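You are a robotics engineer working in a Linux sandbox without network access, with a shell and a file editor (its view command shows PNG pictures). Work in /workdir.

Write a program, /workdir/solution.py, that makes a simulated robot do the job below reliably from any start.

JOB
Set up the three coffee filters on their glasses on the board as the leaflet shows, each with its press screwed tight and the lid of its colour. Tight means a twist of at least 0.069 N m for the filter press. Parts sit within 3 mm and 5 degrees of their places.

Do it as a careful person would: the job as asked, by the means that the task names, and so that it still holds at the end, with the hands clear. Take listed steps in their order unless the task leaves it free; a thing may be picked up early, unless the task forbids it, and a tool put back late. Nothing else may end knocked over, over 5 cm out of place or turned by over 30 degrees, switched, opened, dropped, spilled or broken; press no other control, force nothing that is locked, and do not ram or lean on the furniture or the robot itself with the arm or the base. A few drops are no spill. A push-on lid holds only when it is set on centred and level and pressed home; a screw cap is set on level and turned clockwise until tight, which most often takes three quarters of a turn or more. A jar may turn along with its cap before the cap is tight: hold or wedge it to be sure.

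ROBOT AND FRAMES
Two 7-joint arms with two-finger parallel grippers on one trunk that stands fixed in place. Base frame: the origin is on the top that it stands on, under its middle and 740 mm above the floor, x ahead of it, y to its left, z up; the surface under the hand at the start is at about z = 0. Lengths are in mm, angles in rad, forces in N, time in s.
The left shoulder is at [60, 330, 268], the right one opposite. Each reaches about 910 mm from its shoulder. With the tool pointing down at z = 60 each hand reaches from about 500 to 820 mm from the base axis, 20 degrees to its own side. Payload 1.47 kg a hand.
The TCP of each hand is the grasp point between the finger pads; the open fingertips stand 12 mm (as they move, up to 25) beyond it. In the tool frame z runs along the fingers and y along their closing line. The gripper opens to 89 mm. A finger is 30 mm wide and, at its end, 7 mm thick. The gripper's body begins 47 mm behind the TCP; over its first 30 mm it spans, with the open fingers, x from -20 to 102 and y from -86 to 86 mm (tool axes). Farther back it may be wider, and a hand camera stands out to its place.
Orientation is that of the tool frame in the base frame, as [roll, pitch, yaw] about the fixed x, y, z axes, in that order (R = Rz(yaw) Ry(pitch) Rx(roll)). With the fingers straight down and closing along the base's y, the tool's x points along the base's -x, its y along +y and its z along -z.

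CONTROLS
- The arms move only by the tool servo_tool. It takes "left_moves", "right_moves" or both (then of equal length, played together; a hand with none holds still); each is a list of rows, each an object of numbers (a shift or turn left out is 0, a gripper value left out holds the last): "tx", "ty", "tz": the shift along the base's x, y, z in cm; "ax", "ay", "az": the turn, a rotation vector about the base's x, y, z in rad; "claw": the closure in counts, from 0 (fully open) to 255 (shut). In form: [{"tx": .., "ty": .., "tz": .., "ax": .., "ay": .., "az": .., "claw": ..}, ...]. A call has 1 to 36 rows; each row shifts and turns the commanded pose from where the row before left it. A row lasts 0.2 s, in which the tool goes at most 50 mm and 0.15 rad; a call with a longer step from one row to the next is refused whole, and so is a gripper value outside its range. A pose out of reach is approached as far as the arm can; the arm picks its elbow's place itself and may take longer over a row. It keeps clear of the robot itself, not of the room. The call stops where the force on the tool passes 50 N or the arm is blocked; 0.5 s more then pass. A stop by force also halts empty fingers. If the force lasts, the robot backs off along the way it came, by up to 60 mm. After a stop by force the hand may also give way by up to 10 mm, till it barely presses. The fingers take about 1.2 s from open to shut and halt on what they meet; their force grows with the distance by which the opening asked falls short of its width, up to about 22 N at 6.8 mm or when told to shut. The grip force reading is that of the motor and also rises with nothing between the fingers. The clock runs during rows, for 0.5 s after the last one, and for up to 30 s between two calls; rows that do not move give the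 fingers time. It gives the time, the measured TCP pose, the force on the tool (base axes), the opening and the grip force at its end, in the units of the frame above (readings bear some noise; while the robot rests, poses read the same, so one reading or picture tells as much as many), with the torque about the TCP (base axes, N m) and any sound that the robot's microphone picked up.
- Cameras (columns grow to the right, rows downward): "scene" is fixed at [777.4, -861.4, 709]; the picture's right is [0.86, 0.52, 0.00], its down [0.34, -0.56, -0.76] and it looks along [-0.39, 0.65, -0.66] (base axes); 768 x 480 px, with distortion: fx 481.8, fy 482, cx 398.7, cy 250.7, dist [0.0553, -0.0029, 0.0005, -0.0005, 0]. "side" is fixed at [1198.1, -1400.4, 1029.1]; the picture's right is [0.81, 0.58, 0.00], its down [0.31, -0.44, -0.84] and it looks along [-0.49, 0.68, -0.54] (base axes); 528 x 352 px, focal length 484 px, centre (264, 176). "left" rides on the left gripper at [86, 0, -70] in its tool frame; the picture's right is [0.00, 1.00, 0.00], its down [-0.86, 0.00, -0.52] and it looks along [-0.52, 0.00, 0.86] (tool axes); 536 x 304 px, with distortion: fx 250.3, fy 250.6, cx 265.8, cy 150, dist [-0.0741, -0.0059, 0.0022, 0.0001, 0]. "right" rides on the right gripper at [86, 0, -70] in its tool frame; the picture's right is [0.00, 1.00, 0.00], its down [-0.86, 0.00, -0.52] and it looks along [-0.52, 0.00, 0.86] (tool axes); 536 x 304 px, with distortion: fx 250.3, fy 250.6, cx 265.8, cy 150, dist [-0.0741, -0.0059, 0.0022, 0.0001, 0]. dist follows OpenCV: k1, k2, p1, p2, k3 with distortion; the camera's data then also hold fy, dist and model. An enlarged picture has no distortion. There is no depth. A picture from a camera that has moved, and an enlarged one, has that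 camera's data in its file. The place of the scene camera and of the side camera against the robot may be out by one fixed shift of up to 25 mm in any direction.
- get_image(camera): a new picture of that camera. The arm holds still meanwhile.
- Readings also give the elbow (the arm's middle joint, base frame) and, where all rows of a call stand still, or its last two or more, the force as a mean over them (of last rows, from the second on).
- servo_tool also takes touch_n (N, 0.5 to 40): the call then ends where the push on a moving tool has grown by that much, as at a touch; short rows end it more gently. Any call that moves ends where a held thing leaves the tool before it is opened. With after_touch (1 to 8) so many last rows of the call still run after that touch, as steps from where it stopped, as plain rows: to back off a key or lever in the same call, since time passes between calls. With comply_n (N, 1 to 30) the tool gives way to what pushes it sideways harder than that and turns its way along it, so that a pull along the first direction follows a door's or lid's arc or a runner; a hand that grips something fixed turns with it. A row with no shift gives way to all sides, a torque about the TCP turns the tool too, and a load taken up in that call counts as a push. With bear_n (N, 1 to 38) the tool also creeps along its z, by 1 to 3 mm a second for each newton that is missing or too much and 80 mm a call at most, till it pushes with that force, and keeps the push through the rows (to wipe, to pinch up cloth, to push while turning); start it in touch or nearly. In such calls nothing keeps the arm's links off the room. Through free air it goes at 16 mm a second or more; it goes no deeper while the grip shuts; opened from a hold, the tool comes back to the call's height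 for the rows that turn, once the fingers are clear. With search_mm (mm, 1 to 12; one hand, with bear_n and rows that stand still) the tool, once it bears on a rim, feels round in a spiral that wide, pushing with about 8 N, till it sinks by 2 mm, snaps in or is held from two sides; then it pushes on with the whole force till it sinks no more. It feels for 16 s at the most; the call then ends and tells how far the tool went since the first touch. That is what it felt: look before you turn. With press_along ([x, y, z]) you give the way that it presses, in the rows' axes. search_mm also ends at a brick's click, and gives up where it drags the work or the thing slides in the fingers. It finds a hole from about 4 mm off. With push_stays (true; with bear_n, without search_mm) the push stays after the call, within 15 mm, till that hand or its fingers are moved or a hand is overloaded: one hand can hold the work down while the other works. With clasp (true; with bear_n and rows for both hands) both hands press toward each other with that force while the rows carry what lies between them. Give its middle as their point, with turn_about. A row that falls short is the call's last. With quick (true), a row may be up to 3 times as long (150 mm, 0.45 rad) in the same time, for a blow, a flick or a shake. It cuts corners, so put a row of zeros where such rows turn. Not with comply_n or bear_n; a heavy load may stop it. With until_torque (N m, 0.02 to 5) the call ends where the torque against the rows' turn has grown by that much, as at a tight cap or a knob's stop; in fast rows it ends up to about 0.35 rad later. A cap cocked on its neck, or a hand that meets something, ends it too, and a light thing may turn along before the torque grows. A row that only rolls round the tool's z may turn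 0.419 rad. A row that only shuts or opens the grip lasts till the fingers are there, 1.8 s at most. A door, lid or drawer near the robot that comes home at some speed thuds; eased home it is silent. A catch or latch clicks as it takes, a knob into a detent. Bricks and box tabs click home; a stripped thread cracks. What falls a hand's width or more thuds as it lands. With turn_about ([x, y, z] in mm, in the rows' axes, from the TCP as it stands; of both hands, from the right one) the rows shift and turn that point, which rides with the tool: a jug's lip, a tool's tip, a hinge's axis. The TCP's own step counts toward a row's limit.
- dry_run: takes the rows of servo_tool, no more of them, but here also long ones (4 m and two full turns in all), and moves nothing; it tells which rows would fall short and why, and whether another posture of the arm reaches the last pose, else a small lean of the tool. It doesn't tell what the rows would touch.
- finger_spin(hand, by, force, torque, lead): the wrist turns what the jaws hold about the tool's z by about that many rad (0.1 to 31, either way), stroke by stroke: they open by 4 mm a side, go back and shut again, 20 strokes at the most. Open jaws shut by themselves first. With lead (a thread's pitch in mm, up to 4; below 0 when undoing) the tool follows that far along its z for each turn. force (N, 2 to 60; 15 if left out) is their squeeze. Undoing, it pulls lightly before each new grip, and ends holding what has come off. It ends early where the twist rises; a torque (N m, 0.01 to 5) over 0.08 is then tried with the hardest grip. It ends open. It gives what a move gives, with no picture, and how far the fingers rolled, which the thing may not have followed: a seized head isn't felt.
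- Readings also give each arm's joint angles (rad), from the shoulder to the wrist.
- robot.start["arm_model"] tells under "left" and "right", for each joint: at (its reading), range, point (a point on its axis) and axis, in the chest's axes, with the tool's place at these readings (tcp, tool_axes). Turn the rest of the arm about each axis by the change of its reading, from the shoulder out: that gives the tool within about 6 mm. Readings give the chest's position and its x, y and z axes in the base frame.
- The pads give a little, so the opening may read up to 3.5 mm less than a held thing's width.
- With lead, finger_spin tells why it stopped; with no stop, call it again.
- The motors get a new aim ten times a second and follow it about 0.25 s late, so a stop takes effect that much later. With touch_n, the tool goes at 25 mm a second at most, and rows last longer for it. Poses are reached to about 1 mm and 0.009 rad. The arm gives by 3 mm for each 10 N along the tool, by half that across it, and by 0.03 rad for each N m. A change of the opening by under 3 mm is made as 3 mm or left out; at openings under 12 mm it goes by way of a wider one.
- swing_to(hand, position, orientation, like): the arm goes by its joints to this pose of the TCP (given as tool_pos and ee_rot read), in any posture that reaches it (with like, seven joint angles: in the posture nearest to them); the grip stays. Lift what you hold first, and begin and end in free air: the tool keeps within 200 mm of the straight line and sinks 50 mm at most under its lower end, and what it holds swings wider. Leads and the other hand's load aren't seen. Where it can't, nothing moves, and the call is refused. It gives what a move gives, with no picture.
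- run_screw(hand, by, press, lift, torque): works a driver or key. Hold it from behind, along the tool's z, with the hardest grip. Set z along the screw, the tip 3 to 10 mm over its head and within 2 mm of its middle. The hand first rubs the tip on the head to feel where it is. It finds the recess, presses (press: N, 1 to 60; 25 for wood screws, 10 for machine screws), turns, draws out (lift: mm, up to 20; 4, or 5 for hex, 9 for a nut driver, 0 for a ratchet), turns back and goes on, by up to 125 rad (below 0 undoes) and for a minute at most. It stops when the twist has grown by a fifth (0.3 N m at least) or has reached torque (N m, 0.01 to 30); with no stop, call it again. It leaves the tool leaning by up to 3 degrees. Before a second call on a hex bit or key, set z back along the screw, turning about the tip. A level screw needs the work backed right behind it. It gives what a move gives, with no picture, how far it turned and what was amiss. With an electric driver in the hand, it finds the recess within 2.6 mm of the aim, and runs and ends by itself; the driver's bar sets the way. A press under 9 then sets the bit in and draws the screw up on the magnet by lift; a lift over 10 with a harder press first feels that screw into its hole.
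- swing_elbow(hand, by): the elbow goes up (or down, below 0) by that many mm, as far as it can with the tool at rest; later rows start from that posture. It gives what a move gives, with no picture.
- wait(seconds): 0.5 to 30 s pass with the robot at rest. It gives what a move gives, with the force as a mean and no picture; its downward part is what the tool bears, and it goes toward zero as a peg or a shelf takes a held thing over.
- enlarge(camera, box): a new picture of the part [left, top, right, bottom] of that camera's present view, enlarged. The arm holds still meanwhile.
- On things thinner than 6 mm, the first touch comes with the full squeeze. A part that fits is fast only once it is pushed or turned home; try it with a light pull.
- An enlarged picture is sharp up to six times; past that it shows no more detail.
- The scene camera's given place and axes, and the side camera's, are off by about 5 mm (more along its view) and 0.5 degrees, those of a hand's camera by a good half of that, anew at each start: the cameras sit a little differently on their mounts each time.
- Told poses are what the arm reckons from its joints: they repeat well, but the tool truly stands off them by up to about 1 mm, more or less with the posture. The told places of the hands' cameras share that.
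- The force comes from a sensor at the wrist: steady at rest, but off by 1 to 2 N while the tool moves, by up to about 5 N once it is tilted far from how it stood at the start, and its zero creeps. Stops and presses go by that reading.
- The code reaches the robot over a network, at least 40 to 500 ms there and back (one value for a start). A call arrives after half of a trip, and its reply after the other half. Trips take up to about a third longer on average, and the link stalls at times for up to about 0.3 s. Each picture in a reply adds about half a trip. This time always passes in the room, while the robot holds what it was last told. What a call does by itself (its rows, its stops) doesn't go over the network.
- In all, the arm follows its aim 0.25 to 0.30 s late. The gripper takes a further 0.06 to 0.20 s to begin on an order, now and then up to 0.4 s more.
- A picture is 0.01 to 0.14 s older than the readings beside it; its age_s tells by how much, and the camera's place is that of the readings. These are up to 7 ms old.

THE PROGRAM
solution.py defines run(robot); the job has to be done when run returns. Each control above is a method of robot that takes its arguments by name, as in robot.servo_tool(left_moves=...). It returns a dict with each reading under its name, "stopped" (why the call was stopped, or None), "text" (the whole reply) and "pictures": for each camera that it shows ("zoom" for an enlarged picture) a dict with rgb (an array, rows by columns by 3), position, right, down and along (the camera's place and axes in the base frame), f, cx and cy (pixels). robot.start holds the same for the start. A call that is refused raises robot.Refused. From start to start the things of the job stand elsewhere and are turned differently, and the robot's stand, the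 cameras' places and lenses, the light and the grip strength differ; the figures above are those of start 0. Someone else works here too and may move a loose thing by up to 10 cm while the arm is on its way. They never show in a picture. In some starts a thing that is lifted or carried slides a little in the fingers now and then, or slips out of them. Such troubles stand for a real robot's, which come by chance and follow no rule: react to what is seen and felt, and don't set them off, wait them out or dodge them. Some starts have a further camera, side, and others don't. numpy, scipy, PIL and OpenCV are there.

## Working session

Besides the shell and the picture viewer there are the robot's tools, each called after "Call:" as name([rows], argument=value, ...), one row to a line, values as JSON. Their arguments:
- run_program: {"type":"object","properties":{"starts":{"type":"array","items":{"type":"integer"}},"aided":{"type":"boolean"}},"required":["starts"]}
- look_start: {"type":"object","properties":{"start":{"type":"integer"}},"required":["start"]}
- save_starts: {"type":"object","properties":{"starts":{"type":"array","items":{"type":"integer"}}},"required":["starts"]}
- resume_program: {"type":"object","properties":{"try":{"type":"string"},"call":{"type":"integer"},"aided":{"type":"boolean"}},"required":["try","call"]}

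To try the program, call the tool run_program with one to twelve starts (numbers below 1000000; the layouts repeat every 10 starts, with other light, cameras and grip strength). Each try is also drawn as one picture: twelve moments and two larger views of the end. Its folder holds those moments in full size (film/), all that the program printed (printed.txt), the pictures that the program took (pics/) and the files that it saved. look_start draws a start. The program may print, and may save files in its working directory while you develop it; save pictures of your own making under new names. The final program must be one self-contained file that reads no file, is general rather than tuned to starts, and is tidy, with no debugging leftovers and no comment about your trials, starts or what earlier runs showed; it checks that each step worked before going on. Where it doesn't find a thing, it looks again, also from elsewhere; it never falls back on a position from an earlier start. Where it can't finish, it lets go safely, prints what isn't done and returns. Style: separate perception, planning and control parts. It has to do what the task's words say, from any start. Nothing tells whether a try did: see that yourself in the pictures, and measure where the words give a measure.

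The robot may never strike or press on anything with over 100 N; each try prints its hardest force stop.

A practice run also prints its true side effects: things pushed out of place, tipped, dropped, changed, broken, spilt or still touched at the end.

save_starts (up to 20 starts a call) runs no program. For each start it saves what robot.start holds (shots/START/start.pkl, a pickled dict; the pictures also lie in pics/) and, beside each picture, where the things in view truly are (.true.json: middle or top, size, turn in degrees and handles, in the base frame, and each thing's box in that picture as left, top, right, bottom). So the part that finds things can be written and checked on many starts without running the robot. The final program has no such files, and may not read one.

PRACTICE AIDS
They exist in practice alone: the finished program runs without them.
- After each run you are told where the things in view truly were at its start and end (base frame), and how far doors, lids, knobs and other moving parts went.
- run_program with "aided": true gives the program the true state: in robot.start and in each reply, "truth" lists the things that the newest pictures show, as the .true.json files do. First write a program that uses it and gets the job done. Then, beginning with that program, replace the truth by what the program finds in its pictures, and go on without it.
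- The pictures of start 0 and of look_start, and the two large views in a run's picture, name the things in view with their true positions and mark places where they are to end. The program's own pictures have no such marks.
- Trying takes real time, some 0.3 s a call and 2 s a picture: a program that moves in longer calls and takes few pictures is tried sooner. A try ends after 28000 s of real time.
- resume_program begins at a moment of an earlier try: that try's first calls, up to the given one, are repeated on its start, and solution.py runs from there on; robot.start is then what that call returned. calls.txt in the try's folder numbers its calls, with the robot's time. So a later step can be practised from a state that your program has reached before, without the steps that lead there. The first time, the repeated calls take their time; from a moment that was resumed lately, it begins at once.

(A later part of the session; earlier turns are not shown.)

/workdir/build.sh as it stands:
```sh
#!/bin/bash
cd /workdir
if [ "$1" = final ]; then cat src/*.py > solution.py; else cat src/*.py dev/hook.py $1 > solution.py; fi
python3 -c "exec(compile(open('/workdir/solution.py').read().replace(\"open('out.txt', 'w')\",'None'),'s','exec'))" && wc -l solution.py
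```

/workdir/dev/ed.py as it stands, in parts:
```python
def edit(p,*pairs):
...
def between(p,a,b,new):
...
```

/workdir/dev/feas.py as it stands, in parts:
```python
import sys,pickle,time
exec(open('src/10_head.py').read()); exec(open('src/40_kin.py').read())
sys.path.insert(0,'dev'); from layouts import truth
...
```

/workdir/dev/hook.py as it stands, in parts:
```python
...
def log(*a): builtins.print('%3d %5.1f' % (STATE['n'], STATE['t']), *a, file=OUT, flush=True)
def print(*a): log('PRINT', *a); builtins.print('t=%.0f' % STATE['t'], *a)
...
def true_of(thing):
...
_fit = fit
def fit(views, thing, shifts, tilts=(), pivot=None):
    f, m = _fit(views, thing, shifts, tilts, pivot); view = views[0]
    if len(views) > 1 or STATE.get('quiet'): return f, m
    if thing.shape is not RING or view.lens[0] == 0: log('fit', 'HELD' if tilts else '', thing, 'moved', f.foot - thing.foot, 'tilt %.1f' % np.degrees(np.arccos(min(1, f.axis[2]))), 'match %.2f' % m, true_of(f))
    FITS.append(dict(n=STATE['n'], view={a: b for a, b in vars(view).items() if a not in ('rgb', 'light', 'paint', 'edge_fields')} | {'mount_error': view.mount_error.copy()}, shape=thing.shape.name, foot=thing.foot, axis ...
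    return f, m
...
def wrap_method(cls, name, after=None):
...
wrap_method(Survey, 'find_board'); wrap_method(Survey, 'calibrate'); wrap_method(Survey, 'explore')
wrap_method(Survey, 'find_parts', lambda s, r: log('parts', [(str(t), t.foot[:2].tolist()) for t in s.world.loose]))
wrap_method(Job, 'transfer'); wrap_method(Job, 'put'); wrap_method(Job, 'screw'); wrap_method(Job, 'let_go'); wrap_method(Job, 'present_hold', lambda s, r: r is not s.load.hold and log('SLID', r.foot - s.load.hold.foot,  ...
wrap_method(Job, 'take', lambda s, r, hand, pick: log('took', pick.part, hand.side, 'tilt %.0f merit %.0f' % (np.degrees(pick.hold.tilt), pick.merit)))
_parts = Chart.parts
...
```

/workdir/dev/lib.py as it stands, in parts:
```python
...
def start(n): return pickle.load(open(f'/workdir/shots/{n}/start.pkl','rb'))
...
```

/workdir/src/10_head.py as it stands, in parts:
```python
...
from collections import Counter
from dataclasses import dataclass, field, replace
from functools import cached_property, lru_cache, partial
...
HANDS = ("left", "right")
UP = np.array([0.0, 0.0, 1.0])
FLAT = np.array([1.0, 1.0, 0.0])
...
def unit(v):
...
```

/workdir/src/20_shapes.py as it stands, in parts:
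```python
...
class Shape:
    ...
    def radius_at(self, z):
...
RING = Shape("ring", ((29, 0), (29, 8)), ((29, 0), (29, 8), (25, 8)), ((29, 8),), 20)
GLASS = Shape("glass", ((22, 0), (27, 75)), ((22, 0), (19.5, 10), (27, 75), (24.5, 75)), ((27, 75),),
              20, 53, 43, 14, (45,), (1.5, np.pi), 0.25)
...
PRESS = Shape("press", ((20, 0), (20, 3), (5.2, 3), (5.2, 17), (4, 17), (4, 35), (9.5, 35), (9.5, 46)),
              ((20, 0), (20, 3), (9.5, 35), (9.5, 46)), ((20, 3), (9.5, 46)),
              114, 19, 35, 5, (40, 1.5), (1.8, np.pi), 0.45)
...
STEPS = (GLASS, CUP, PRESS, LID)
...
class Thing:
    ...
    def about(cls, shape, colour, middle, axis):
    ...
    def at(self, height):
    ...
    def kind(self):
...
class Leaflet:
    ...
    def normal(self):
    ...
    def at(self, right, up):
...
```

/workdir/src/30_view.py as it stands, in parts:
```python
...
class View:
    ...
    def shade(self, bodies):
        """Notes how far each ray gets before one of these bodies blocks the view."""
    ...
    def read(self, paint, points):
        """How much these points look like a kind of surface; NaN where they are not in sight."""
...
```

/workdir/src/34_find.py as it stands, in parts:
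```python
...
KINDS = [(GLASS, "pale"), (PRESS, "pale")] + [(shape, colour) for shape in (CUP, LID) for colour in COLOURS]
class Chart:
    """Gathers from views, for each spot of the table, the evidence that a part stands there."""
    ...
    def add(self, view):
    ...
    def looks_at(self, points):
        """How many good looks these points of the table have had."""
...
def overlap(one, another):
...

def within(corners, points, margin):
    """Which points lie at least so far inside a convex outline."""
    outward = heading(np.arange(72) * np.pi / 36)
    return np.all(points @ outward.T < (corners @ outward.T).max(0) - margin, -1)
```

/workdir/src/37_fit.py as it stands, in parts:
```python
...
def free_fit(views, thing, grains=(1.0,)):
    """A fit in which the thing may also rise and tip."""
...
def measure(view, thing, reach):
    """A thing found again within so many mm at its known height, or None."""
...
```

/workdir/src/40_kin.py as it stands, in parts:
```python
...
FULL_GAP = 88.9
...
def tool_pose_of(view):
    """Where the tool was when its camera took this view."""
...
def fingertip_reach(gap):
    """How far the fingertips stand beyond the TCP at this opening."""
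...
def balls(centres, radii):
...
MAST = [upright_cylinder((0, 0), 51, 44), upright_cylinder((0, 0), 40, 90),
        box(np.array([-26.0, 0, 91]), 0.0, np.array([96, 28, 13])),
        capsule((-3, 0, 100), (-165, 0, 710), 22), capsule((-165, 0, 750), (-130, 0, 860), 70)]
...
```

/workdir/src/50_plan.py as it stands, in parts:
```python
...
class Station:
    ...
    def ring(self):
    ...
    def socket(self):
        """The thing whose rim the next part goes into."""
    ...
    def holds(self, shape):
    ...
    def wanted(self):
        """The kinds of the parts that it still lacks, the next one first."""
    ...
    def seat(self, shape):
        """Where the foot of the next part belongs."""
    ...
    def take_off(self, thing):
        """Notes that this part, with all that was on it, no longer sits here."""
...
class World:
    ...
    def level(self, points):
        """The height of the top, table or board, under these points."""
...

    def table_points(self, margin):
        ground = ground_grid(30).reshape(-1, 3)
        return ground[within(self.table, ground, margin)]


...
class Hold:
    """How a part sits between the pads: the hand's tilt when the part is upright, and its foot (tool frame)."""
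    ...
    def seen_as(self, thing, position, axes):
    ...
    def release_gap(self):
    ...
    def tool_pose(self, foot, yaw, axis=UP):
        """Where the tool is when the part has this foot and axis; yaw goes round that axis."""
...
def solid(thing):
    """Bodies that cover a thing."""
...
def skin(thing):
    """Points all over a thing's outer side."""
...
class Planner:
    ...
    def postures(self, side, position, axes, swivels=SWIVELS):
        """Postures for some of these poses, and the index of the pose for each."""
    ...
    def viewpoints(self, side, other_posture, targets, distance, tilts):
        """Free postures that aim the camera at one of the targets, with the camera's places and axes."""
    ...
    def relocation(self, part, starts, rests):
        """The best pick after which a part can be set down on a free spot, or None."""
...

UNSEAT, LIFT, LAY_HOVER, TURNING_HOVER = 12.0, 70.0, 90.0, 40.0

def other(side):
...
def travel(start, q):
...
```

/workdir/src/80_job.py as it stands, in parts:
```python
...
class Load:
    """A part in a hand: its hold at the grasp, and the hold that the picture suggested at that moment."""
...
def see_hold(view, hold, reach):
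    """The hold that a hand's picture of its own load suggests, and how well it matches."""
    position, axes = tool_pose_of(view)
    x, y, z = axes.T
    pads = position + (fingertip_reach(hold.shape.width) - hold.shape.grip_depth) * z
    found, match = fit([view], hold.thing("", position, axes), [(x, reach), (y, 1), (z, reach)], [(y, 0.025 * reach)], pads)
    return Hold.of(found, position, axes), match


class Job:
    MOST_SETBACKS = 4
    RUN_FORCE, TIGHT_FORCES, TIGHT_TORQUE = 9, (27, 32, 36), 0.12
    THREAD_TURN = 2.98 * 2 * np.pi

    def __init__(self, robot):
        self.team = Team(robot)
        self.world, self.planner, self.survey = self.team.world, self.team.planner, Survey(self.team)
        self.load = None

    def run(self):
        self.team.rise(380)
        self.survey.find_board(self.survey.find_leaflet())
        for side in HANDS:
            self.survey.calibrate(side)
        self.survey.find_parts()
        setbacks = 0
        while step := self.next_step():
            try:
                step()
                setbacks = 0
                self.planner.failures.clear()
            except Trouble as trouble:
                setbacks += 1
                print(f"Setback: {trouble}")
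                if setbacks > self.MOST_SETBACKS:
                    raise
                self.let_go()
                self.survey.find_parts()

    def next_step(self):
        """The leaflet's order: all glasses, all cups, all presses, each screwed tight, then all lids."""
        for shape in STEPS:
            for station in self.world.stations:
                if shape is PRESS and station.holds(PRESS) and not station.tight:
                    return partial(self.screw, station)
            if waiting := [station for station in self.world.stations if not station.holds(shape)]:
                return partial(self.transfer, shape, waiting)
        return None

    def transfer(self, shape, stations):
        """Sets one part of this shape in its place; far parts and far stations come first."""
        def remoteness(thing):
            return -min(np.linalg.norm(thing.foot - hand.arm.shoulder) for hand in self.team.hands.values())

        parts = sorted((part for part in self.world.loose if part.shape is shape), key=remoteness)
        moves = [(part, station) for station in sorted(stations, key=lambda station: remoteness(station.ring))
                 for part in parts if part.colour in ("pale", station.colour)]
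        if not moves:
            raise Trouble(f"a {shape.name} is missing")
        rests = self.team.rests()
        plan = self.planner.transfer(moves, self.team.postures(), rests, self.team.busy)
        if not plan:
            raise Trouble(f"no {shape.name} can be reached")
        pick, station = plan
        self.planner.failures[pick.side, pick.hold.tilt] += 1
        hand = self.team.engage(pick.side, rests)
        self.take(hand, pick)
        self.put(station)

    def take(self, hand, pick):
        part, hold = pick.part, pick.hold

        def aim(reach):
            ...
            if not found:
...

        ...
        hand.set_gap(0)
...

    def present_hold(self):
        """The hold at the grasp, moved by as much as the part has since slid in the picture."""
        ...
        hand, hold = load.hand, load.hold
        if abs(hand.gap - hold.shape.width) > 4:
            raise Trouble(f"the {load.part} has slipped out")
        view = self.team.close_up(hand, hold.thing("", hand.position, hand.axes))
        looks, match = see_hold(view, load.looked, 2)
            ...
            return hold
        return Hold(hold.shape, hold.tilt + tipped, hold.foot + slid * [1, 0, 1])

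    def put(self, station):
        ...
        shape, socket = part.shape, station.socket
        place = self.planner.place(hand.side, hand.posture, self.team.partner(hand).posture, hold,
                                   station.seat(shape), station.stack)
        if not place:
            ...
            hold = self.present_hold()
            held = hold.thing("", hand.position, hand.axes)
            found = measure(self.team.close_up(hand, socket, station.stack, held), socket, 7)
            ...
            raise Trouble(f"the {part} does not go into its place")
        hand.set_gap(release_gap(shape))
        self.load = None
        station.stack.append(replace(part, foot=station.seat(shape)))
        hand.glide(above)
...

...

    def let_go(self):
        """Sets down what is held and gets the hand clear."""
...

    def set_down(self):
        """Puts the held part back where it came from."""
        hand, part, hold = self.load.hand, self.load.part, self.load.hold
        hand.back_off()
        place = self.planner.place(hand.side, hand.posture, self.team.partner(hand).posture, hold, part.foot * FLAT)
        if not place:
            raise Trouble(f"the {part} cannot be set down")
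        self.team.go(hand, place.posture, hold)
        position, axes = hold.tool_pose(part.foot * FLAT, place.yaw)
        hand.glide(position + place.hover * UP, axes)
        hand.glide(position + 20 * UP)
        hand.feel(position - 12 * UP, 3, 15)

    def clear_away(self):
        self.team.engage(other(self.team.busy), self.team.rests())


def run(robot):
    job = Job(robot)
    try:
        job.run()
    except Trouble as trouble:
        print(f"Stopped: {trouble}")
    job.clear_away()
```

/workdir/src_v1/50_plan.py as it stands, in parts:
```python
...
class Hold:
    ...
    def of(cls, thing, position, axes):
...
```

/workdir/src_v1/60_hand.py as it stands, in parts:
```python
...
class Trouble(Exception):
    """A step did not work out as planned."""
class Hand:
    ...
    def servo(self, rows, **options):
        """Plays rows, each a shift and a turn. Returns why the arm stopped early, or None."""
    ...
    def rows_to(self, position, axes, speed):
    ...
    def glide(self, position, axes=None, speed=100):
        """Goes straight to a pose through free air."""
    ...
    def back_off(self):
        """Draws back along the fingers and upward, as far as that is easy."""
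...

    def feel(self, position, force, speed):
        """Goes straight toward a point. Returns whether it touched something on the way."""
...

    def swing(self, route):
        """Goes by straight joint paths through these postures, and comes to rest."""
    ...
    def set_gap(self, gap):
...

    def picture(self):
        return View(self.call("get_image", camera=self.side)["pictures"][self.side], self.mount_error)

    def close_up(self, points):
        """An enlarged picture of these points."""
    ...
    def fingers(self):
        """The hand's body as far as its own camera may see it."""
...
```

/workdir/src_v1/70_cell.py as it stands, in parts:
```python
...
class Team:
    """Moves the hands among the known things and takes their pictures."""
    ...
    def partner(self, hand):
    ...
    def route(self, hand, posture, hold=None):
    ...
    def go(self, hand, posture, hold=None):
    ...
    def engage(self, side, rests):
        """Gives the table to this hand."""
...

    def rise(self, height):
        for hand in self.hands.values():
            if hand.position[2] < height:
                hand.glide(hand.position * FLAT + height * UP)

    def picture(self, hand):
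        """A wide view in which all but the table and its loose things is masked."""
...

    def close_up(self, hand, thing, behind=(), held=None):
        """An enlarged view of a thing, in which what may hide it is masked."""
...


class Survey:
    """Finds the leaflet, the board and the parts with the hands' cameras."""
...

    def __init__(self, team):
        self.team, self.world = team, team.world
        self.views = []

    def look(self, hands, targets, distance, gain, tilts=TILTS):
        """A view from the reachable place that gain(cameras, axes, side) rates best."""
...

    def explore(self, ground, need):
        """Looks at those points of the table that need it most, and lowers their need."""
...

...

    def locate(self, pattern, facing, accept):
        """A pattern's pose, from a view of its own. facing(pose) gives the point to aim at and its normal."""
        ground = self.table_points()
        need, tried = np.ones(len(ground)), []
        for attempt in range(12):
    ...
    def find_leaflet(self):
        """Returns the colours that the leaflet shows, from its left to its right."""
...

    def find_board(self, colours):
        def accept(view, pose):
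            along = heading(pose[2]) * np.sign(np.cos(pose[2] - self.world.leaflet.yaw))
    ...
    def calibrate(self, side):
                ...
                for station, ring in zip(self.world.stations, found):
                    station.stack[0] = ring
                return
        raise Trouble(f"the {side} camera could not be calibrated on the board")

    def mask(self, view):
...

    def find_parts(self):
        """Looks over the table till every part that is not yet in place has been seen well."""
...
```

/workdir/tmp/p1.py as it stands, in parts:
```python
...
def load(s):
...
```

```bash
cd /workdir && cat > tmp/e.py <<'EOF'
import sys; sys.path.insert(0,'dev')
from ed import *
between('70_cell.py','    def close_up(self, hand, thing','class Survey','''    def close_up(self, hand, thing, behind=(), held=None, margin=1.35):
        """An enlarged view of a thing, in which what may hide it is masked."""
        view = hand.close_up(thing.middle + margin * (skin(thing) - thing.middle))
        near = [another for another in self.world.things() if another is not thing and another not in behind
                and np.linalg.norm((another.foot - thing.foot) * FLAT) < 160]
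        bodies = [hand.fingers(), *MAST, *(body for another in near for body in solid(another))]
        if held:
            heights = np.linspace(0, held.shape.height, 9)
            bodies.append(balls(held.at(heights), held.shape.radius_at(np.clip(heights, 1, heights[-1] - 1))))
        view.shade(bodies)
        return view


''')
between('70_cell.py','    def look(self','    def explore','''    def face(self, hands, targets, distance, gain, tilts=TILTS):
        """Takes one of these hands to the reachable viewpoint that gain(cameras, axes, side) rates best."""
        options = []
        for hand in hands:
            q, cameras, axes = self.team.planner.viewpoints(
                hand.side, self.team.partner(hand).posture, np.atleast_2d(targets), distance, tilts)
            if len(q):
                merits = gain(cameras, axes, hand.side) - 0.08 * travel(hand.posture, q) - 0.1 * np.abs(q[:, 2])
                options += [(merit, hand, posture) for merit, posture in zip(merits, q)]
        for _, hand, posture in sorted(options, key=lambda option: -option[0])[:8]:
            if (route := self.team.route(hand, posture)) is not None:
                hand.set_gap(FULL_GAP)
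                hand.swing(route)
                return hand
        return None

    def look(self, *viewpoint):
        """A wide view from such a viewpoint, or None."""
        if hand := self.face(*viewpoint):
            self.views.append(self.team.picture(hand))
        return hand and self.views[-1]

    def close_ups(self, points, behind):
        """For each of these points, close views from two sides. behind holds for each the things not to mask."""
        centre, rays, sides, views = np.mean(points, 0), [], [], []

        def gain(cameras, _, side):
            ray = unit(cameras - centre)
            apart = np.min([np.linalg.norm(ray - earlier, axis=1) for earlier in rays] + [np.full(len(ray), 0.8)], 0)
            return 3 * apart - 2 * np.abs(ray[:, 2] - 0.85) + 0.4 * (side in sides)

        for distance in (240, 240, 330, 330):
            if len(views) < 2 and (hand := self.face(self.team.hands.values(), centre, distance + 20 * len(points),
                                                     gain, np.radians([-10, 5, 31, 55]))):
                views.append([self.team.close_up(hand, Thing.about(GLASS, "", point, UP), things, margin=2.0)
                              for point, things in zip(points, behind)])
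                rays.append(unit(views[-1][0].position - centre))
                sides.append(hand.side)
        return list(zip(*views))

''')
between('70_cell.py','    def table_points(self','    def locate','')
edit('70_cell.py',('''        ground = self.table_points()
        need, tried''','''        ground = self.world.table_points(20)
        need, tried'''),
('''        self.views = []

''','''        self.views = []             # wide views that have not been charted yet
        self.calibrated = set()

'''),
('''                    station.stack[0] = ring
                return
''','''                    station.stack[0] = ring
                return self.calibrated.add(side)
'''),
('''    def find_board(self, colours):
        def accept''','''    def find_board(self):
        colours = self.find_leaflet()

        def accept'''))
between('70_cell.py','    def find_parts',None,'''    def find_parts(self, fallen):
        """Looks over the table till every part that is not yet in place has been seen well.

        If parts may have fallen, each that turns up in a new place is examined.
        """
        world = self.world
        perched = [part for part in world.loose if part.level > RING.seat + 12]
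        known = [(part, part) for part in world.loose if part not in perched]
        lying = {kind for station in world.stations for kind in station.wanted() if fallen and kind[1] == "pale"}
        ground, chart = world.table_points(20), Chart(world.table, world.level, lying)
        need = 0.02 + np.exp(-np.sum((ground - world.stations[1].ring.foot) ** 2, 1) / 450 ** 2)
        world.unknown_below = GLASS.height + 10
        for _ in range(18):
            while self.views:
                chart.add(self.mask(self.views.pop()))
            need = np.minimum(need, 0.3 ** chart.looks_at(ground))
            world.loose, unexamined = list(perched), []
            for sign, score, looks in chart.parts():
                results = [part for spot, part in known if explains(spot, sign)]
                if score < 0.5 or looks < 1.4:
                    if looks < 2.5 and sign.kind in world.missing():
                        need[np.argmin(np.linalg.norm(ground - sign.foot, axis=1))] += 30 * score ** 2
                elif fallen and not results:
                    unexamined.append(sign)
                elif (part := results[-1] if fallen else sign) and part.kind in world.missing():
                    world.loose += [part] * (part not in world.loose)
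            missing = world.missing()
            if not missing:
                break
            if sign := next((sign for sign in unexamined if any(sign.colour == colour for _, colour in missing)), None):
                known.append((sign, self.examine(sign.middle, [kind for kind in KINDS if kind[1] == sign.colour])))
            else:
                self.explore(ground, need)
        world.unknown_below = 0

    def examine(self, near, kinds):
        """The part of one of these kinds that rests near this point, or None."""
        for views in self.close_ups([near], [()]):
            return identify(views, kinds, near, self.world.level(near))
        return None

    def review_stations(self):
        """Makes sure of what stands on each ring, and notes the parts that have landed there."""
        world = self.world
        tops = [station.socket.top for station in world.stations]
        for station, views in zip(world.stations, self.close_ups(tops, [station.stack for station in world.stations])):
            while not (stray := self.stray(station, views)) and station.socket is not station.ring:
                if sits(views, station.socket):
                    break
                station.take_off(station.socket)
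            if stray:
                seated = replace(stray, foot=station.seat(stray.shape), axis=UP)
                if stray.kind in station.wanted()[:1] and sits(views, seated):
                    station.stack.append(seated)
                else:
                    world.loose.append(stray)

    def stray(self, station, views):
        """A missing part that lies on top of this station, or None."""
        kinds = list(self.world.missing())
        part = identify(views, kinds, station.socket.top + 14 * UP) if kinds else None
        if part and not any(thing.shape is part.shape and np.linalg.norm(thing.middle - part.middle) < 12
                            for thing in self.world.things()):
            return part
        return None

    def unchanged(self, hand):
        """Whether a fresh view from this hand shows the loose things where they are believed to be."""
        chart = Chart(self.world.table, self.world.level)
        chart.add(self.mask(self.team.picture(hand)))
        signs, standing = chart.parts(0.2), [part for part in self.world.loose if part.standing and part.level < 5]
        for sign, score, _ in signs:
            if score > 0.6 and not any(np.linalg.norm((sign.middle - part.middle)[:2]) < (16 if part in standing else 45)
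                                       for part in self.world.loose):
                return False
        return all(chart.looks_at(part.foot) < 0.9 or any(overlap(sign, part) for sign, _, _ in signs)
                   for part in standing)


''')
edit('34_find.py',('''def within(''','''def explains(part, sign):
    """Whether a part accounts for a sign on the chart."""
    return part.colour == sign.colour and np.linalg.norm((part.middle - sign.middle)[:2]) < (10 if part.standing else 20)


def within('''))
edit('80_job.py',('''    found, match = fit([view], hold.thing("", position, axes), [(x, reach), (y, 1), (z, reach)], [(y, 0.025 * reach)], pads)
    return Hold.of(found, position, axes), match
''','''    shifts, tilts = [(x, reach), (y, 1), (z, reach)], [(y, 0.025 * reach)]
    found, match = fit([view], hold.thing(position, axes), shifts, tilts, pads)
    return hold.seen_as(found, position, axes), match
'''),('fingertip_reach(hold.shape.width) - hold','fingertip_reach(hold.width) - hold'))
between('80_job.py','class Job:','    def present_hold','''class Job:
    PATIENCE = 14           # steps in a row that may bring the job no further
    RUN_FORCE, TIGHT_FORCES, TIGHT_TORQUE = 9, (27, 32, 36), 0.12
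    THREAD_TURN = 2.98 * 2 * np.pi

    def __init__(self, robot):
        self.team = Team(robot)
        self.world, self.planner, self.survey = self.team.world, self.team.planner, Survey(self.team)
        self.load = None
        self.charted = False        # whether the loose parts are known
        self.upset = False          # whether anything has gone wrong so far
        self.inspected = False      # whether the stations have been looked over since the last part was set

    def run(self):
        furthest, idle = 0, 0
        while idle < self.PATIENCE and (step := self.next_step()):
            try:
                step()
            except Trouble as trouble:
                print(f"Setback: {trouble}")
                self.charted, self.upset = False, bool(self.world.things()[3:]) or self.upset
                self.let_go()
            progress = sum(len(station.stack) + station.tight for station in self.world.stations)
            idle = 0 if progress > furthest else idle + (step != self.take_stock or not self.charted)
            if progress > furthest:
                self.planner.failures.clear()
            furthest = max(furthest, progress)

    def next_step(self):
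        """The leaflet's order: all glasses, all cups, all presses, each screwed tight, then all lids."""
        world = self.world
        if not world.stations:
            return self.find_bearings
        for side in HANDS:
            if side not in self.survey.calibrated:
                return partial(self.survey.calibrate, side)
        if not self.charted:
            return self.take_stock
        if strays := [part for part in world.loose if part.level > 10]:
            return partial(self.relocate, strays)
        for shape in STEPS:
            for station in world.stations:
                if shape is PRESS and station.holds(PRESS) and not station.tight:
                    return partial(self.screw, station)
            if waiting := [station for station in world.stations if not station.holds(shape)]:
                return partial(self.transfer, shape, waiting)
        return None if self.inspected else self.inspect

    def find_bearings(self):
        self.team.rise(380)
        self.survey.find_board()

    def take_stock(self):
        if self.upset:
            self.world.unknown_below = GLASS.height + 10
            self.survey.review_stations()
        self.survey.find_parts(self.upset)
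        self.charted = True

    def inspect(self):
        self.survey.review_stations()
        self.inspected = True

    def transfer(self, shape, stations):
        """Sets one part of this shape in its place; far parts and far stations come first."""
        def remoteness(thing):
            return -min(np.linalg.norm(thing.foot - hand.arm.shoulder) for hand in self.team.hands.values())

        parts = sorted((part for part in self.world.loose if part.shape is shape), key=remoteness)
        moves = [(part, station) for station in sorted(stations, key=lambda station: remoteness(station.ring))
                 for part in parts if part.kind in station.wanted() and part.standing]
        if not parts:
            raise Trouble(f"a {shape.name} is missing")
        rests = self.team.rests()
        plan = self.planner.transfer(moves, self.team.postures(), rests, self.team.busy)
        if not plan:
            return self.relocate(parts)
        pick, station = plan
        self.take(pick, rests)
        self.put(station)

    def relocate(self, parts):
        """Sets one of these parts, or else what hems it in, on a free spot of the table."""
        def nearness(thing):
            return min(np.linalg.norm(thing.middle - part.middle) for part in parts)

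        rests = self.team.rests()
        neighbours = sorted((part for part in self.world.loose if 0 < nearness(part) < 110), key=nearness)
        for part in parts + neighbours:
            if pick := self.planner.relocation(part, self.team.postures(), rests):
                self.take(pick, rests)
                near = self.set_down() + part.shape.height / 2 * UP
                self.world.unknown_below = GLASS.height + 10
                found = self.survey.examine(near, [part.kind])
                if not found:
                    raise Trouble(f"the {part} is not where it was set down")
                self.world.loose.append(found)
                self.world.unknown_below = 0
                return
        raise Trouble(f"the {parts[0]} cannot be reached")

    def take(self, pick, rests):
        part, hold = pick.part, pick.hold

        def aim(reach):
            found = measure(self.team.close_up(hand, part), part, reach)
            if not found:
                raise Trouble(f"the {part} is not where it was")
            part.foot, part.axis = found.foot, found.axis
            return hold.tool_pose(part.foot, pick.yaw, part.axis)

        self.planner.failures[pick.side, hold.tilt] += 1
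        hand = self.team.engage(pick.side, rests)
        hand.set_gap(hold.open_gap)
        self.team.go(hand, pick.posture)
        if not self.survey.unchanged(hand):
            raise Trouble("things on the table have moved")
        try:
            position, axes = hold.tool_pose(part.foot, pick.yaw, part.axis)
            hand.glide(position - hold.standoff * axes[:, 2], axes)
            position, axes = aim(12)
            hand.glide(position - hold.standoff * axes[:, 2], axes)
            if hand.feel(position, 5, 25):
                if np.linalg.norm(position - hand.position) > 4:
                    raise Trouble(f"the fingers met something on the way to the {part}")
                hand.glide(hand.position + 2 * UP)
            elif part.standing and np.linalg.norm((position := aim(6)[0]) - hand.position) > 1.2:
                hand.glide(position)
            hand.set_gap(0)
            if abs(hand.gap - hold.width) > 3.5:
                raise Trouble(f"the {part} is not between the fingers as it should be")
            view = self.team.close_up(hand, part)
        finally:
            self.world.loose.remove(part)
        if part.standing:
            hold = hold.seen_as(measure(view, part, 3) or part, *tool_pose_of(view))
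        self.load = Load(hand, part, hold, *see_hold(view, hold, 2))
        hand.glide(hand.aim + UNSEAT * UP, speed=40)
        hand.glide(hand.aim + pick.lift)

''')
edit('80_job.py',('if abs(hand.gap - hold.shape.width) > 4:','if abs(hand.gap - hold.width) > 4:'),
('hand, hold.thing("", hand.position, hand.axes))','hand, hold.thing(hand.position, hand.axes))'),
('return Hold(hold.shape, hold.tilt + tipped, hold.foot + slid * [1, 0, 1])','return replace(hold, tilt=hold.tilt + tipped, foot=hold.foot + slid * [1, 0, 1])'),
('''self.team.partner(hand).posture, hold,
                                   station.seat(shape), station.stack)''','self.team.partner(hand).posture, hold, station)'),
('held = hold.thing("", hand.position, hand.axes)','held = hold.thing(hand.position, hand.axes)'),
('''        hand.set_gap(release_gap(shape))
        self.load = None
''','''        hand.set_gap(hold.release_gap)
        self.load, self.inspected = None, False
'''))
between('80_job.py','    def let_go',None,'''    def set_down(self):
        """Sets the held part on a free spot of the table, and returns that spot."""
        hand, part, hold = self.load.hand, self.load.part, self.load.hold
        lay = self.planner.lay(hand.side, hand.posture, self.team.partner(hand).posture, hold)
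        if not lay:
            raise Trouble(f"the {part} cannot be set down")
        self.team.go(hand, lay.posture, hold)
        hand.glide(lay.position + 35 * UP, lay.axes)
        hand.feel(lay.position + 8 * UP, 3, 25) or hand.feel(lay.position - 12 * UP, 3, 10)
        hand.set_gap(hold.release_gap)
        self.load = None
        hand.glide(hand.aim - hold.standoff * lay.axes[:, 2] + 10 * UP, speed=50)
        hand.rise(CLEAR_HEIGHT)
        return lay.spot

    def let_go(self):
        """Sets down what is still held and gets the hand clear, as far as that can be done."""
        hand = self.team.hands[self.team.busy]
        with suppress(Trouble):
            if self.load and hand.gap > self.load.hold.width - 4:
                hand.back_off()
                self.set_down()
        with suppress(Trouble):
            if self.load and hand.gap > self.load.hold.width - 4:
                hand.feel(hand.position * FLAT, 3, 25)
        self.load = None
        with suppress(Trouble):
            if hand.position[2] < CLEAR_HEIGHT + 40:
                hand.set_gap(max(hand.gap + 12, 30))
                hand.back_off()
                hand.rise(CLEAR_HEIGHT)

    def clear_away(self):
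        with suppress(Trouble):
            self.team.engage(other(self.team.busy), self.team.rests())

    def undone(self):
        """What is still to do, in words."""
        if not self.world.stations:
            return ["everything, as the board was not found"]
        lacking = [f"the {shape.name} of the {station.colour} filter" for station in self.world.stations
                   for shape, _ in station.wanted()]
        return lacking + [f"tightening the press of the {station.colour} filter" for station in self.world.stations
                          if not station.tight]


def run(robot):
    job = Job(robot)
    job.run()
    job.clear_away()
    print("Not done: " + "; ".join(job.undone()) if job.undone() else "The three filters are set up.")
''')
edit('10_head.py',('from dataclasses','from contextlib import suppress\nfrom dataclasses'))
edit('50_plan.py',('UNSEAT, LIFT, LAY_HOVER, TURNING_HOVER = 12.0, 70.0, 90.0, 40.0','UNSEAT, LIFT, LAY_HOVER, TURNING_HOVER, CLEAR_HEIGHT = 12.0, 70.0, 90.0, 40.0, 140.0'))
edit('60_hand.py',('''    def feel(''','''    def rise(self, height):
        """Goes straight up to this height, as far as that is easy."""
        if self.position[2] < height:
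            self.servo(self.rows_to(self.position * FLAT + height * UP, None, 100))

    def feel('''))
between('70_cell.py','    def rise(self','    def picture','')
edit('80_job.py',('''        self.team.rise(380)
''','''        for hand in self.team.hands.values():
            hand.rise(380)
'''))
p='/workdir/dev/hook.py'; s=open(p).read()
s=s.replace("lambda s, r: log('parts', [(str(t), t.foot[:2].tolist()) for t in s.world.loose]))","lambda s, r, *a: log('parts', [(str(t), t.foot[:2].round().tolist()) for t in s.world.loose]))")
s=s.replace("wrap_method(Job, 'take', lambda s, r, hand, pick: log('took', pick.part, hand.side, 'tilt %.0f merit %.0f' % (np.degrees(pick.hold.tilt), pick.merit)))",
"""wrap_method(Job, 'take', lambda s, r, pick, rests: log('took', pick.part, pick.side, 'tilt %.0f merit %.0f' % (np.degrees(pick.hold.tilt), pick.merit)))
wrap_method(Job, 'relocate'); wrap_method(Job, 'set_down'); wrap_method(Survey, 'review_stations')
IDENT = []; _ident = identify; _sits = sits
def bare(v): return {a: b for a, b in vars(v).items() if a not in ('light', 'paint', 'edge_fields')} | {'mount_error': v.mount_error.copy()}
def identify(views, kinds, near, level=None):
    STATE['quiet'] = True; r = _ident(views, kinds, near, level); m = r and _fit(views, r, [(UP, 0)])[1]; STATE['quiet'] = False
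    log('IDENT', [c + ' ' + s.name for s, c in kinds], near, level, '->', r and '%s lean %.0f brg %.0f at %s m %.2f %s' % (r, np.degrees(r.lean), np.degrees(r.bearing), r.middle, m, true_of(r)))
    IDENT.append((STATE['n'], [bare(v) for v in views], [(s.name, c) for s, c in kinds], near, level, STATE['truth'])); pickle.dump(IDENT, open('ident.pkl', 'wb')); return r
def sits(views, thing):
    STATE['quiet'] = True; r = _sits(views, thing); f, m = free_fit(views, thing, (1.5, 1.0)); STATE['quiet'] = False
    log('SITS', thing, bool(r), f.middle - thing.middle, 'lean %.1f m %.2f' % (np.degrees(f.lean), m), true_of(thing)); return r""")
open(p,'w').write(s)
EOF
python3 tmp/e.py
cat > dev/x_slip.py <<'EOF'


# ---- practice harness: lets parts go at random moments of the carry ----
_jinit = Job.__init__
def jinit(self, robot):
    _jinit(self, robot); STATE['job'] = self; STATE['dropped'] = Counter(); STATE['fuse'] = None
    STATE['rng'] = np.random.default_rng(int(abs(float(robot.start['pictures']['scene']['f']) * 1000)) + SEED)
Job.__init__ = jinit
_take = Job.take
def take(self, pick, rests):
    rng = STATE['rng']; shape = pick.part.shape
    STATE['fuse'] = rng.choice(FUSES) if pick.part.standing and shape.name in DROP and STATE['dropped'][shape] < PER_SHAPE and rng.random() < 0.6 else None
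    return _take(self, pick, rests)
Job.take = take
_call2 = Hand.call
def call(self, control, **k):
    job = STATE.get('job')
    if job and job.load and STATE['fuse'] is not None and control in ('servo_tool', 'swing_to') and 'claw' not in str(k):
        STATE['fuse'] -= 1
        if STATE['fuse'] <= 0:
            rng = STATE['rng']; STATE['fuse'] = None; STATE['dropped'][job.load.part.shape] += 1
            claw = max(0, round(255 * (1 - (self.gap + 7) / FULL_GAP))); d = rng.normal(0, 1, 3) * [1.0, 1.0, 0.1]; a = rng.normal(0, 0.04, 2)
            if 'touch_n' in k or self.position[2] > 150 and control == 'servo_tool': d, a = d * 0.12, a * 0.3
            row = dict(tx=float(d[0]), ty=float(d[1]), tz=abs(float(d[2])), ax=float(a[0]), ay=float(a[1]))
            _call2(self, 'servo_tool', **{self.side + '_moves': [row, dict(row, claw=claw), row, row, {}]})
            _call2(self, 'servo_tool', **{self.side + '_moves': [{'claw': 255}]}); self.aim, self.aim_axes = self.position, self.axes
            raise Trouble('DROP %s at %s' % (job.load.part, self.position))
    return _call2(self, control, **k)
Hand.call = call
SEED, PER_SHAPE, DROP, FUSES = 0, 1, ('glass', 'cup', 'press', 'lid'), (3, 3, 3, 4, 4, 5, 6)
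EOF
cat > dev/brief.sh <<'EOF'
#!/bin/bash
for d in "$@"; do echo "== $d"; grep -E "took|IDENT|SITS.*False|PRINT|REFUSED|Trace|Error|end cpu" $d/out.txt | cut -c1-200 | awk '/took/{printf "%s%s:%s/%s/%s ", $(NF-5), ($(NF-6)=="took"?"":"-" $(NF-6)), substr($(NF-4),1,1), $(NF-2), $NF; next} {print ""; print}' | grep -v '^$' | grep -v "IDENT.*None -> None"; done
EOF
./build.sh dev/x_slip.py
```

```text
2379 solution.py
```

Call:
run_program(starts=[20,6], aided=true)

```text
start 20: the program crashed; ended at 130 s after 93 calls; force stops 0; side effects: none; picture: runs/033_start20/film.png
truly, at the start (base frame, mm): serving board middle [343.0, -243.0, 14.0], turned -39.0 degrees; small glass middle [334.0, -62.0, 38.0], turned -46.0 degrees; red filter cup middle [615.0, -369.0, 27.0], turned -44.0 degrees; red filter lid middle [98.0, -123.0, 21.0], turned -18.0 degrees; small glass middle [193.0, 40.0, 38.0], turned -50.0 degrees; gold filter cup middle [725.0, -390.0, 27.0], turned -50.0 degrees; gold filter lid middle [194.0, -82.0, 21.0], turned -32.0 degrees; small glass middle [270.0, 103.0, 38.0], turned -34.0 degrees; blue filter cup middle [550.0, -269.0, 27.0], turned -38.0 degrees; blue filter lid middle [83.0, 114.0, 21.0], turned -40.0 degrees; filter press middle [441.0, -436.0, 23.0], turned -26.0 degrees; filter press middle [545.0, -510.0, 23.0], turned -36.0 degrees; filter press middle [628.0, -529.0, 23.0], turned -13.0 degrees; leaflet middle [588.0, -34.0, 133.0], turned -34.0 degrees
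truly, at the end (base frame, mm): serving board middle [343.0, -243.0, 14.0], turned -39.0 degrees; small glass middle [344.0, -251.0, 52.0], turned -146.0 degrees; red filter cup middle [615.0, -369.0, 27.0], turned -44.0 degrees; red filter lid middle [98.0, -123.0, 21.0], turned -18.0 degrees; small glass middle [193.0, 40.0, 38.0], turned -50.0 degrees; gold filter cup middle [725.0, -390.0, 27.0], turned -50.0 degrees; gold filter lid middle [194.0, -82.0, 21.0], turned -32.0 degrees; small glass middle [270.0, 103.0, 38.0], turned -34.0 degrees; blue filter cup middle [550.0, -269.0, 27.0], turned -38.0 degrees; blue filter lid middle [83.0, 114.0, 21.0], turned -40.0 degrees; filter press middle [441.0, -436.0, 23.0], turned -26.0 degrees; filter press middle [545.0, -510.0, 23.0], turned -36.0 degrees; filter press middle [628.0, -529.0, 23.0], turned -13.0 degrees; leaflet middle [588.0, -34.0, 133.0], turned -34.0 degrees
t=116 Setback: DROP glass at [ 380.6 -300.   168.1]
Traceback (most recent call last):
  File "solution.py", line 2346, in run
    try: _run(robot)
         ~~~~^^^^^^^
  File "solution.py", line 2276, in run
    job.run()
    ~~~~~~~^^
  File "solution.py", line 2002, in run
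    step()
    ~~~~^^
  File "solution.py", line 2041, in take_stock
    self.survey.review_stations()
    ~~~~~~~~~~~~~~~~~~~~~~~~~~~^^
  File "solution.py", line 2321, in g
    r = f(self, *a, **k)
  File "solution.py", line 1928, in review_stations
    while not (stray := self.stray(station, views)) and station.socket is not station.ring:
                        ~~~~~~~~~~^^^^^^^^^^^^^^^^
  File "solution.py", line 1942, in stray
    part = identify(views, kinds, station.socket.top + 14 * UP) if kinds else None
           ~~~~~~~~^^^^^^^^^^^^^^^^^^^^^^^^^^^^^^^^^^^^^^^^^^^^
  File "solution.py", line 2334, in identify
    STATE['quiet'] = True; r = _ident(views, kinds, near, level); m = r and _fit(views, r, [(UP, 0)])[1]; STATE['quiet'] = False
                               ~~~~~~^^^^^^^^^^^^^^^^^^^^^^^^^^^
  File "solution.py", line 664, in identify
    leant, its_match = best_fit([(shape, colour, axis, about) for shape, colour in kinds for axis in axes],
                       ~~~~~~~~^^^^^^^^^^^^^^^^^^^^^^^^^^^^^^^^^^^^^^^^^^^^^^^^^^^^^^^^^^^^^^^^^^^^^^^^^^^^
  File "solution.py", line 652, in best_fit
    fits = [(*fitting(guess), score) for score, guess in sorted(guesses, key=lambda g: -g[0])[:20] if score > 0.3]
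              ~~~~~~~^^^^^^^
  File "solution.py", line 665, in <lambda>
    lambda guess: free_fit(views, guess, (2.5, 1.0)))
                  ~~~~~~~~^^^^^^^^^^^^^^^^^^^^^^^^^^
  File "solution.py", line 622, in free_fit
    thing, match = fit(views, thing, [(axis, 2 * grain) for axis in np.eye(3)], tipping, grain=grain)
                   ~~~^^^^^^^^^^^^^^^^^^^^^^^^^^^^^^^^^^^^^^^^^^^^^^^^^^^^^^^^^^^^^^^^^^^^^^^^^^^^^^^
TypeError: fit() got an unexpected keyword argument 'grain'

start 6: the program crashed; ended at 414 s after 255 calls; force stops 0; side effects: none; picture: runs/033_start6/film.png
truly, at the start (base frame, mm): serving board middle [292.0, 297.0, 14.0], turned -150.0 degrees; small glass middle [492.0, 388.0, 38.0], turned -141.0 degrees; red filter cup middle [112.0, 27.0, 27.0], turned -134.0 degrees; red filter lid middle [355.0, 525.0, 21.0], turned -145.0 degrees; small glass middle [617.0, 372.0, 38.0], turned -156.0 degrees; gold filter cup middle [121.0, -113.0, 27.0], turned -146.0 degrees; gold filter lid middle [436.0, 447.0, 21.0], turned -116.0 degrees; small glass middle [650.0, 497.0, 38.0], turned -163.0 degrees; blue filter cup middle [214.0, 59.0, 27.0], turned -154.0 degrees; blue filter lid middle [582.0, 590.0, 21.0], turned -150.0 degrees; filter press middle [136.0, 160.0, 23.0], turned -151.0 degrees; filter press middle [22.0, 160.0, 23.0], turned -143.0 degrees; filter press middle [79.0, -49.0, 23.0], turned -125.0 degrees; leaflet middle [436.0, 61.0, 133.0], turned -135.0 degrees
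truly, at the end (base frame, mm): serving board middle [292.0, 297.0, 14.0], turned -150.0 degrees; small glass middle [291.0, 297.0, 58.0], turned -141.0 degrees; red filter cup middle [245.0, 610.0, 27.0], turned 103.0 degrees; red filter lid middle [355.0, 525.0, 21.0], turned -145.0 degrees; small glass middle [374.0, 343.0, 58.0], turned -97.0 degrees; gold filter cup middle [121.0, -113.0, 27.0], turned -146.0 degrees; gold filter lid middle [436.0, 447.0, 21.0], turned -116.0 degrees; small glass middle [208.0, 250.0, 58.0], turned -128.0 degrees; blue filter cup middle [214.0, 59.0, 27.0], turned -154.0 degrees; blue filter lid middle [582.0, 590.0, 21.0], turned -150.0 degrees; filter press middle [136.0, 160.0, 23.0], turned -151.0 degrees; filter press middle [22.0, 160.0, 23.0], turned -143.0 degrees; filter press middle [79.0, -49.0, 23.0], turned -125.0 degrees; leaflet middle [436.0, 61.0, 133.0], turned -135.0 degrees
t=114 Setback: the glass has slipped out
t=401 Setback: DROP red cup at [365.6 358.8 198.8]
Traceback (most recent call last):
  File "solution.py", line 2346, in run
    try: _run(robot)
         ~~~~^^^^^^^
  File "solution.py", line 2276, in run
    job.run()
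    ~~~~~~~^^
  File "solution.py", line 2002, in run
    step()
    ~~~~^^
  File "solution.py", line 2041, in take_stock
    self.survey.review_stations()
    ~~~~~~~~~~~~~~~~~~~~~~~~~~~^^
  File "solution.py", line 2321, in g
    r = f(self, *a, **k)
  File "solution.py", line 1929, in review_stations
    if sits(views, station.socket):
       ~~~~^^^^^^^^^^^^^^^^^^^^^^^
  File "solution.py", line 2338, in sits
    STATE['quiet'] = True; r = _sits(views, thing); f, m = free_fit(views, thing, (1.5, 1.0)); STATE['quiet'] = False
                               ~~~~~^^^^^^^^^^^^^^
  File "solution.py", line 634, in sits
    found, match = free_fit(views, thing, (1.5, 1.0))
                   ~~~~~~~~^^^^^^^^^^^^^^^^^^^^^^^^^^
  File "solution.py", line 622, in free_fit
    thing, match = fit(views, thing, [(axis, 2 * grain) for axis in np.eye(3)], tipping, grain=grain)
                   ~~~^^^^^^^^^^^^^^^^^^^^^^^^^^^^^^^^^^^^^^^^^^^^^^^^^^^^^^^^^^^^^^^^^^^^^^^^^^^^^^^
TypeError: fit() got an unexpected keyword argument 'grain'
```

```bash
cd /workdir && sed -i 's/^def fit(views, thing, shifts, tilts=(), pivot=None):/def fit(views, thing, shifts, tilts=(), pivot=None, grain=1.0):/; s/_fit(views, thing, shifts, tilts, pivot); view/_fit(views, thing, shifts, tilts, pivot, grain); view/' dev/hook.py && grep -n -B14 -A40 "slipped out" runs/033_start6/out.txt | grep -v "chart" | cut -c1-190 | head -70; dev/brief.sh runs/033_start6 | head -20
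```

```text
43- 61  99.4    l servo {'touch_n': 5} [650.9 498.3  65.4] F [0.1 0.  0.1] Tz 0.01 gap 69.9  
44- 62  99.4 fit  glass moved [ 0.2 -0.2  0. ] tilt 0.0 match 0.41 err [ 1.1  0.8 -0.5] tilt 0
45- 63 101.4    l servo  [651.  498.3  65.6] F [ 0.  -0.1  0.2] Tz 0.01 gap 52.5  
46- 64 101.4 fit  glass moved [ 0.2 -0.1  0. ] tilt 0.0 match 0.43 err [ 1.2  0.6 -0.5] tilt 0
47- 64 101.4 fit HELD glass moved [-0.8  0.2 -0.9] tilt 0.0 match 0.47 err [ 0.5  0.9 -1.4] tilt 0
48- 65 103.1    l servo  [650.6 498.1  77.5] F [ 0.2  0.  -1.3] Tz 0.01 gap 52.5  
49- 66 104.6    l servo  [650.1 497.9 147.1] F [ 0.   0.1 -1.1] Tz 0.01 gap 52.5  
50- 66 104.6 took glass left tilt 0 merit 21
51- 66 104.6 >> put cpu 11
52- 67 106.6    l servo  [644.4 481.1 149.2] F [0.1 0.  0.3] Tz 0.01 gap 59.7  ['heard: thud']
53- 68 108.6    l servo  [644.6 481.1 149.1] F [0.1 0.  0.2] Tz 0.01 gap 0.0  
54- 69 110.8    l swing  [525.9 423.6 176.5] F [0.1 0.  0.5] Tz 0.01 gap 0.0  
55- 70 113.1    l swing  [395.6 369.1 168.4] F [0.1 0.1 0.1] Tz 0.00 gap 0.0  
56- 71 114.4 >> present_hold cpu 11
57: 71 114.4 PRINT Setback: the glass has slipped out
58- 71 114.4 >> let_go cpu 11
59- 72 115.9    l servo  [395.6 369.1 168.3] F [0.  0.1 0. ] Tz 0.01 gap 30.0  
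60- 73 119.1    l servo {'touch_n': 8} [394.4 370.1 228.1] F [0.2 0.1 0. ] Tz 0.01 gap 30.0  
61- 73 119.1 >> review_stations cpu 11
62- 74 121.0    l servo  [394.9 369.6 228.5] F [ 0.1  0.  -0.1] Tz 0.01 gap 88.8  
63- 75 123.2    l swing  [291.5 246.  220.4] F [ 0.4 -0.2  0.1] Tz 0.01 gap 88.8  
64- 80 129.6    l swing  [317.8 344.  220.3] F [ 0.1 -0.2  0.2] Tz 0.02 gap 88.8  
65- 84 130.9 IDENT ['pale glass'] [374.  345.1  42. ] None -> None
66- 84 130.9 IDENT ['pale glass'] [292.2 298.5  42. ] None -> None
67- 84 130.9 IDENT ['pale glass'] [210.3 251.9  42. ] None -> None
68- 84 130.9 >> find_parts cpu 16
70- 84 130.9 >> explore cpu 16
71- 85 139.6    l swing  [447.9 296.  281.3] F [ 0.2 -0.1 -0.5] Tz 0.01 gap 88.8  
73- 87 140.8 >> explore cpu 20
74- 88 147.6    l swing  [218.1 157.8 316.3] F [0.2 0.5 0.4] Tz 0.05 gap 88.8  
76- 90 148.9 >> explore cpu 24
77- 91 154.9    l swing  [430.3 318.3 308.3] F [0.  0.1 0.2] Tz 0.01 gap 88.8  
79- 93 156.2 >> explore cpu 29
80- 94 162.2    l swing  [340.4 228.7 308.7] F [0.  0.  0.2] Tz 0.01 gap 88.8  
82- 97 169.6    l swing  [645.8 404.1 194. ] F [0.  0.3 0. ] Tz 0.02 gap 88.8  
83-100 175.2    l swing  [710.7 385.9 194.1] F [ 0.   0.1 -0.2] Tz 0.01 gap 88.8  
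84-102 176.5 IDENT ['pale glass', 'pale press'] [676.  386.   37.5] 0 -> glass lean 86 brg -66 at [677.1 388.6  24.6] m 0.48 err [1.1 0.6 0.6] tilt 86
86-103 180.2    r swing  [249.  -40.8 282.4] F [-0.1  0.1  0.1] Tz 0.05 gap 88.8  
87-104 181.8    r swing  [161.1 -13.8 150.4] F [-0.1  0.1  0.1] Tz 0.06 gap 88.8  
88-107 195.7    r swing  [176.1 -78.3 844.9] F [ 0.1 -0.2  0.1] Tz 0.01 gap 88.8  
89-108 198.3    r swing  [-106.8 -147.1  575.2] F [0.  0.  0.2] Tz 0.01 gap 88.8  
90-109 200.4    r swing  [ -64.1 -195.   269.5] F [-0.1 -0.3  0.3] Tz -0.01 gap 88.8  
91-110 203.4    r swing  [  -9.  -110.8  150.5] F [ 0.2 -0.1  0.1] Tz 0.00 gap 88.8  
92-112 204.6 IDENT ['pale glass', 'pale press'] [ 76. -62.  23.] 0 -> press lean 0 brg 0 at [ 79.1 -47.9  23. ] m 0.53 err [0.1 1.1 0. ] tilt 0
94-112 204.6 >> explore cpu 39
95-113 207.7    l swing  [628.3 649.1 308.2] F [-0.1  0.3  0.3] Tz 0.01 gap 88.8  
97-115 209.0 parts [('glass', [496.0, 390.0]), ('glass', [662.0, 423.0]), ('blue cup', [216.0, 58.0]), ('red cup', [116.0, 30.0]), ('press', [136.0, 162.0]), ('press', [24.0, 158.0]), ('glas
== runs/033_start6
glass:l/0/21 
 71 114.4 PRINT Setback: the glass has slipped out
102 176.5 IDENT ['pale glass', 'pale press'] [676.  386.   37.5] 0 -> glass lean 86 brg -66 at [677.1 388.6  24.6] m 0.48 err [1.1 0.6 0.6] tilt 86
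112 204.6 IDENT ['pale glass', 'pale press'] [ 76. -62.  23.] 0 -> press lean 0 brg 0 at [ 79.1 -47.9  23. ] m 0.53 err [0.1 1.1 0. ] tilt 0
glass:l/15/19 glass:l/0/21 glass:l/55/15 
199 337.2 IDENT ['pale glass'] [590.  400.   37.5] 0 -> glass lean 0 brg 0 at [590.3 399.9  37.5] m 0.52 err [ 0.3  0.9 -0.5] tilt 0
glass:l/-15/20 cup-red:l/-15/19 
244 401.1 PRINT Setback: DROP red cup at [365.6 358.8 198.8]
255 412.4 Traceback (most recent call last):
TypeError: fit() got an unexpected keyword argument 'grain'
255 412.4 end cpu 57
```

```bash
cd /workdir && sed -i "s/            raise Trouble('DROP %s at %s' % (job.load.part, self.position))/            return {'stopped': 'DROP %s at %s' % (job.load.part, self.position)}/" dev/x_slip.py && sed -i 's/(10 if part.standing else 20)/(16 if part.standing else 20)/' src/34_find.py && ./build.sh dev/x_slip.py
```

```text
2379 solution.py
```

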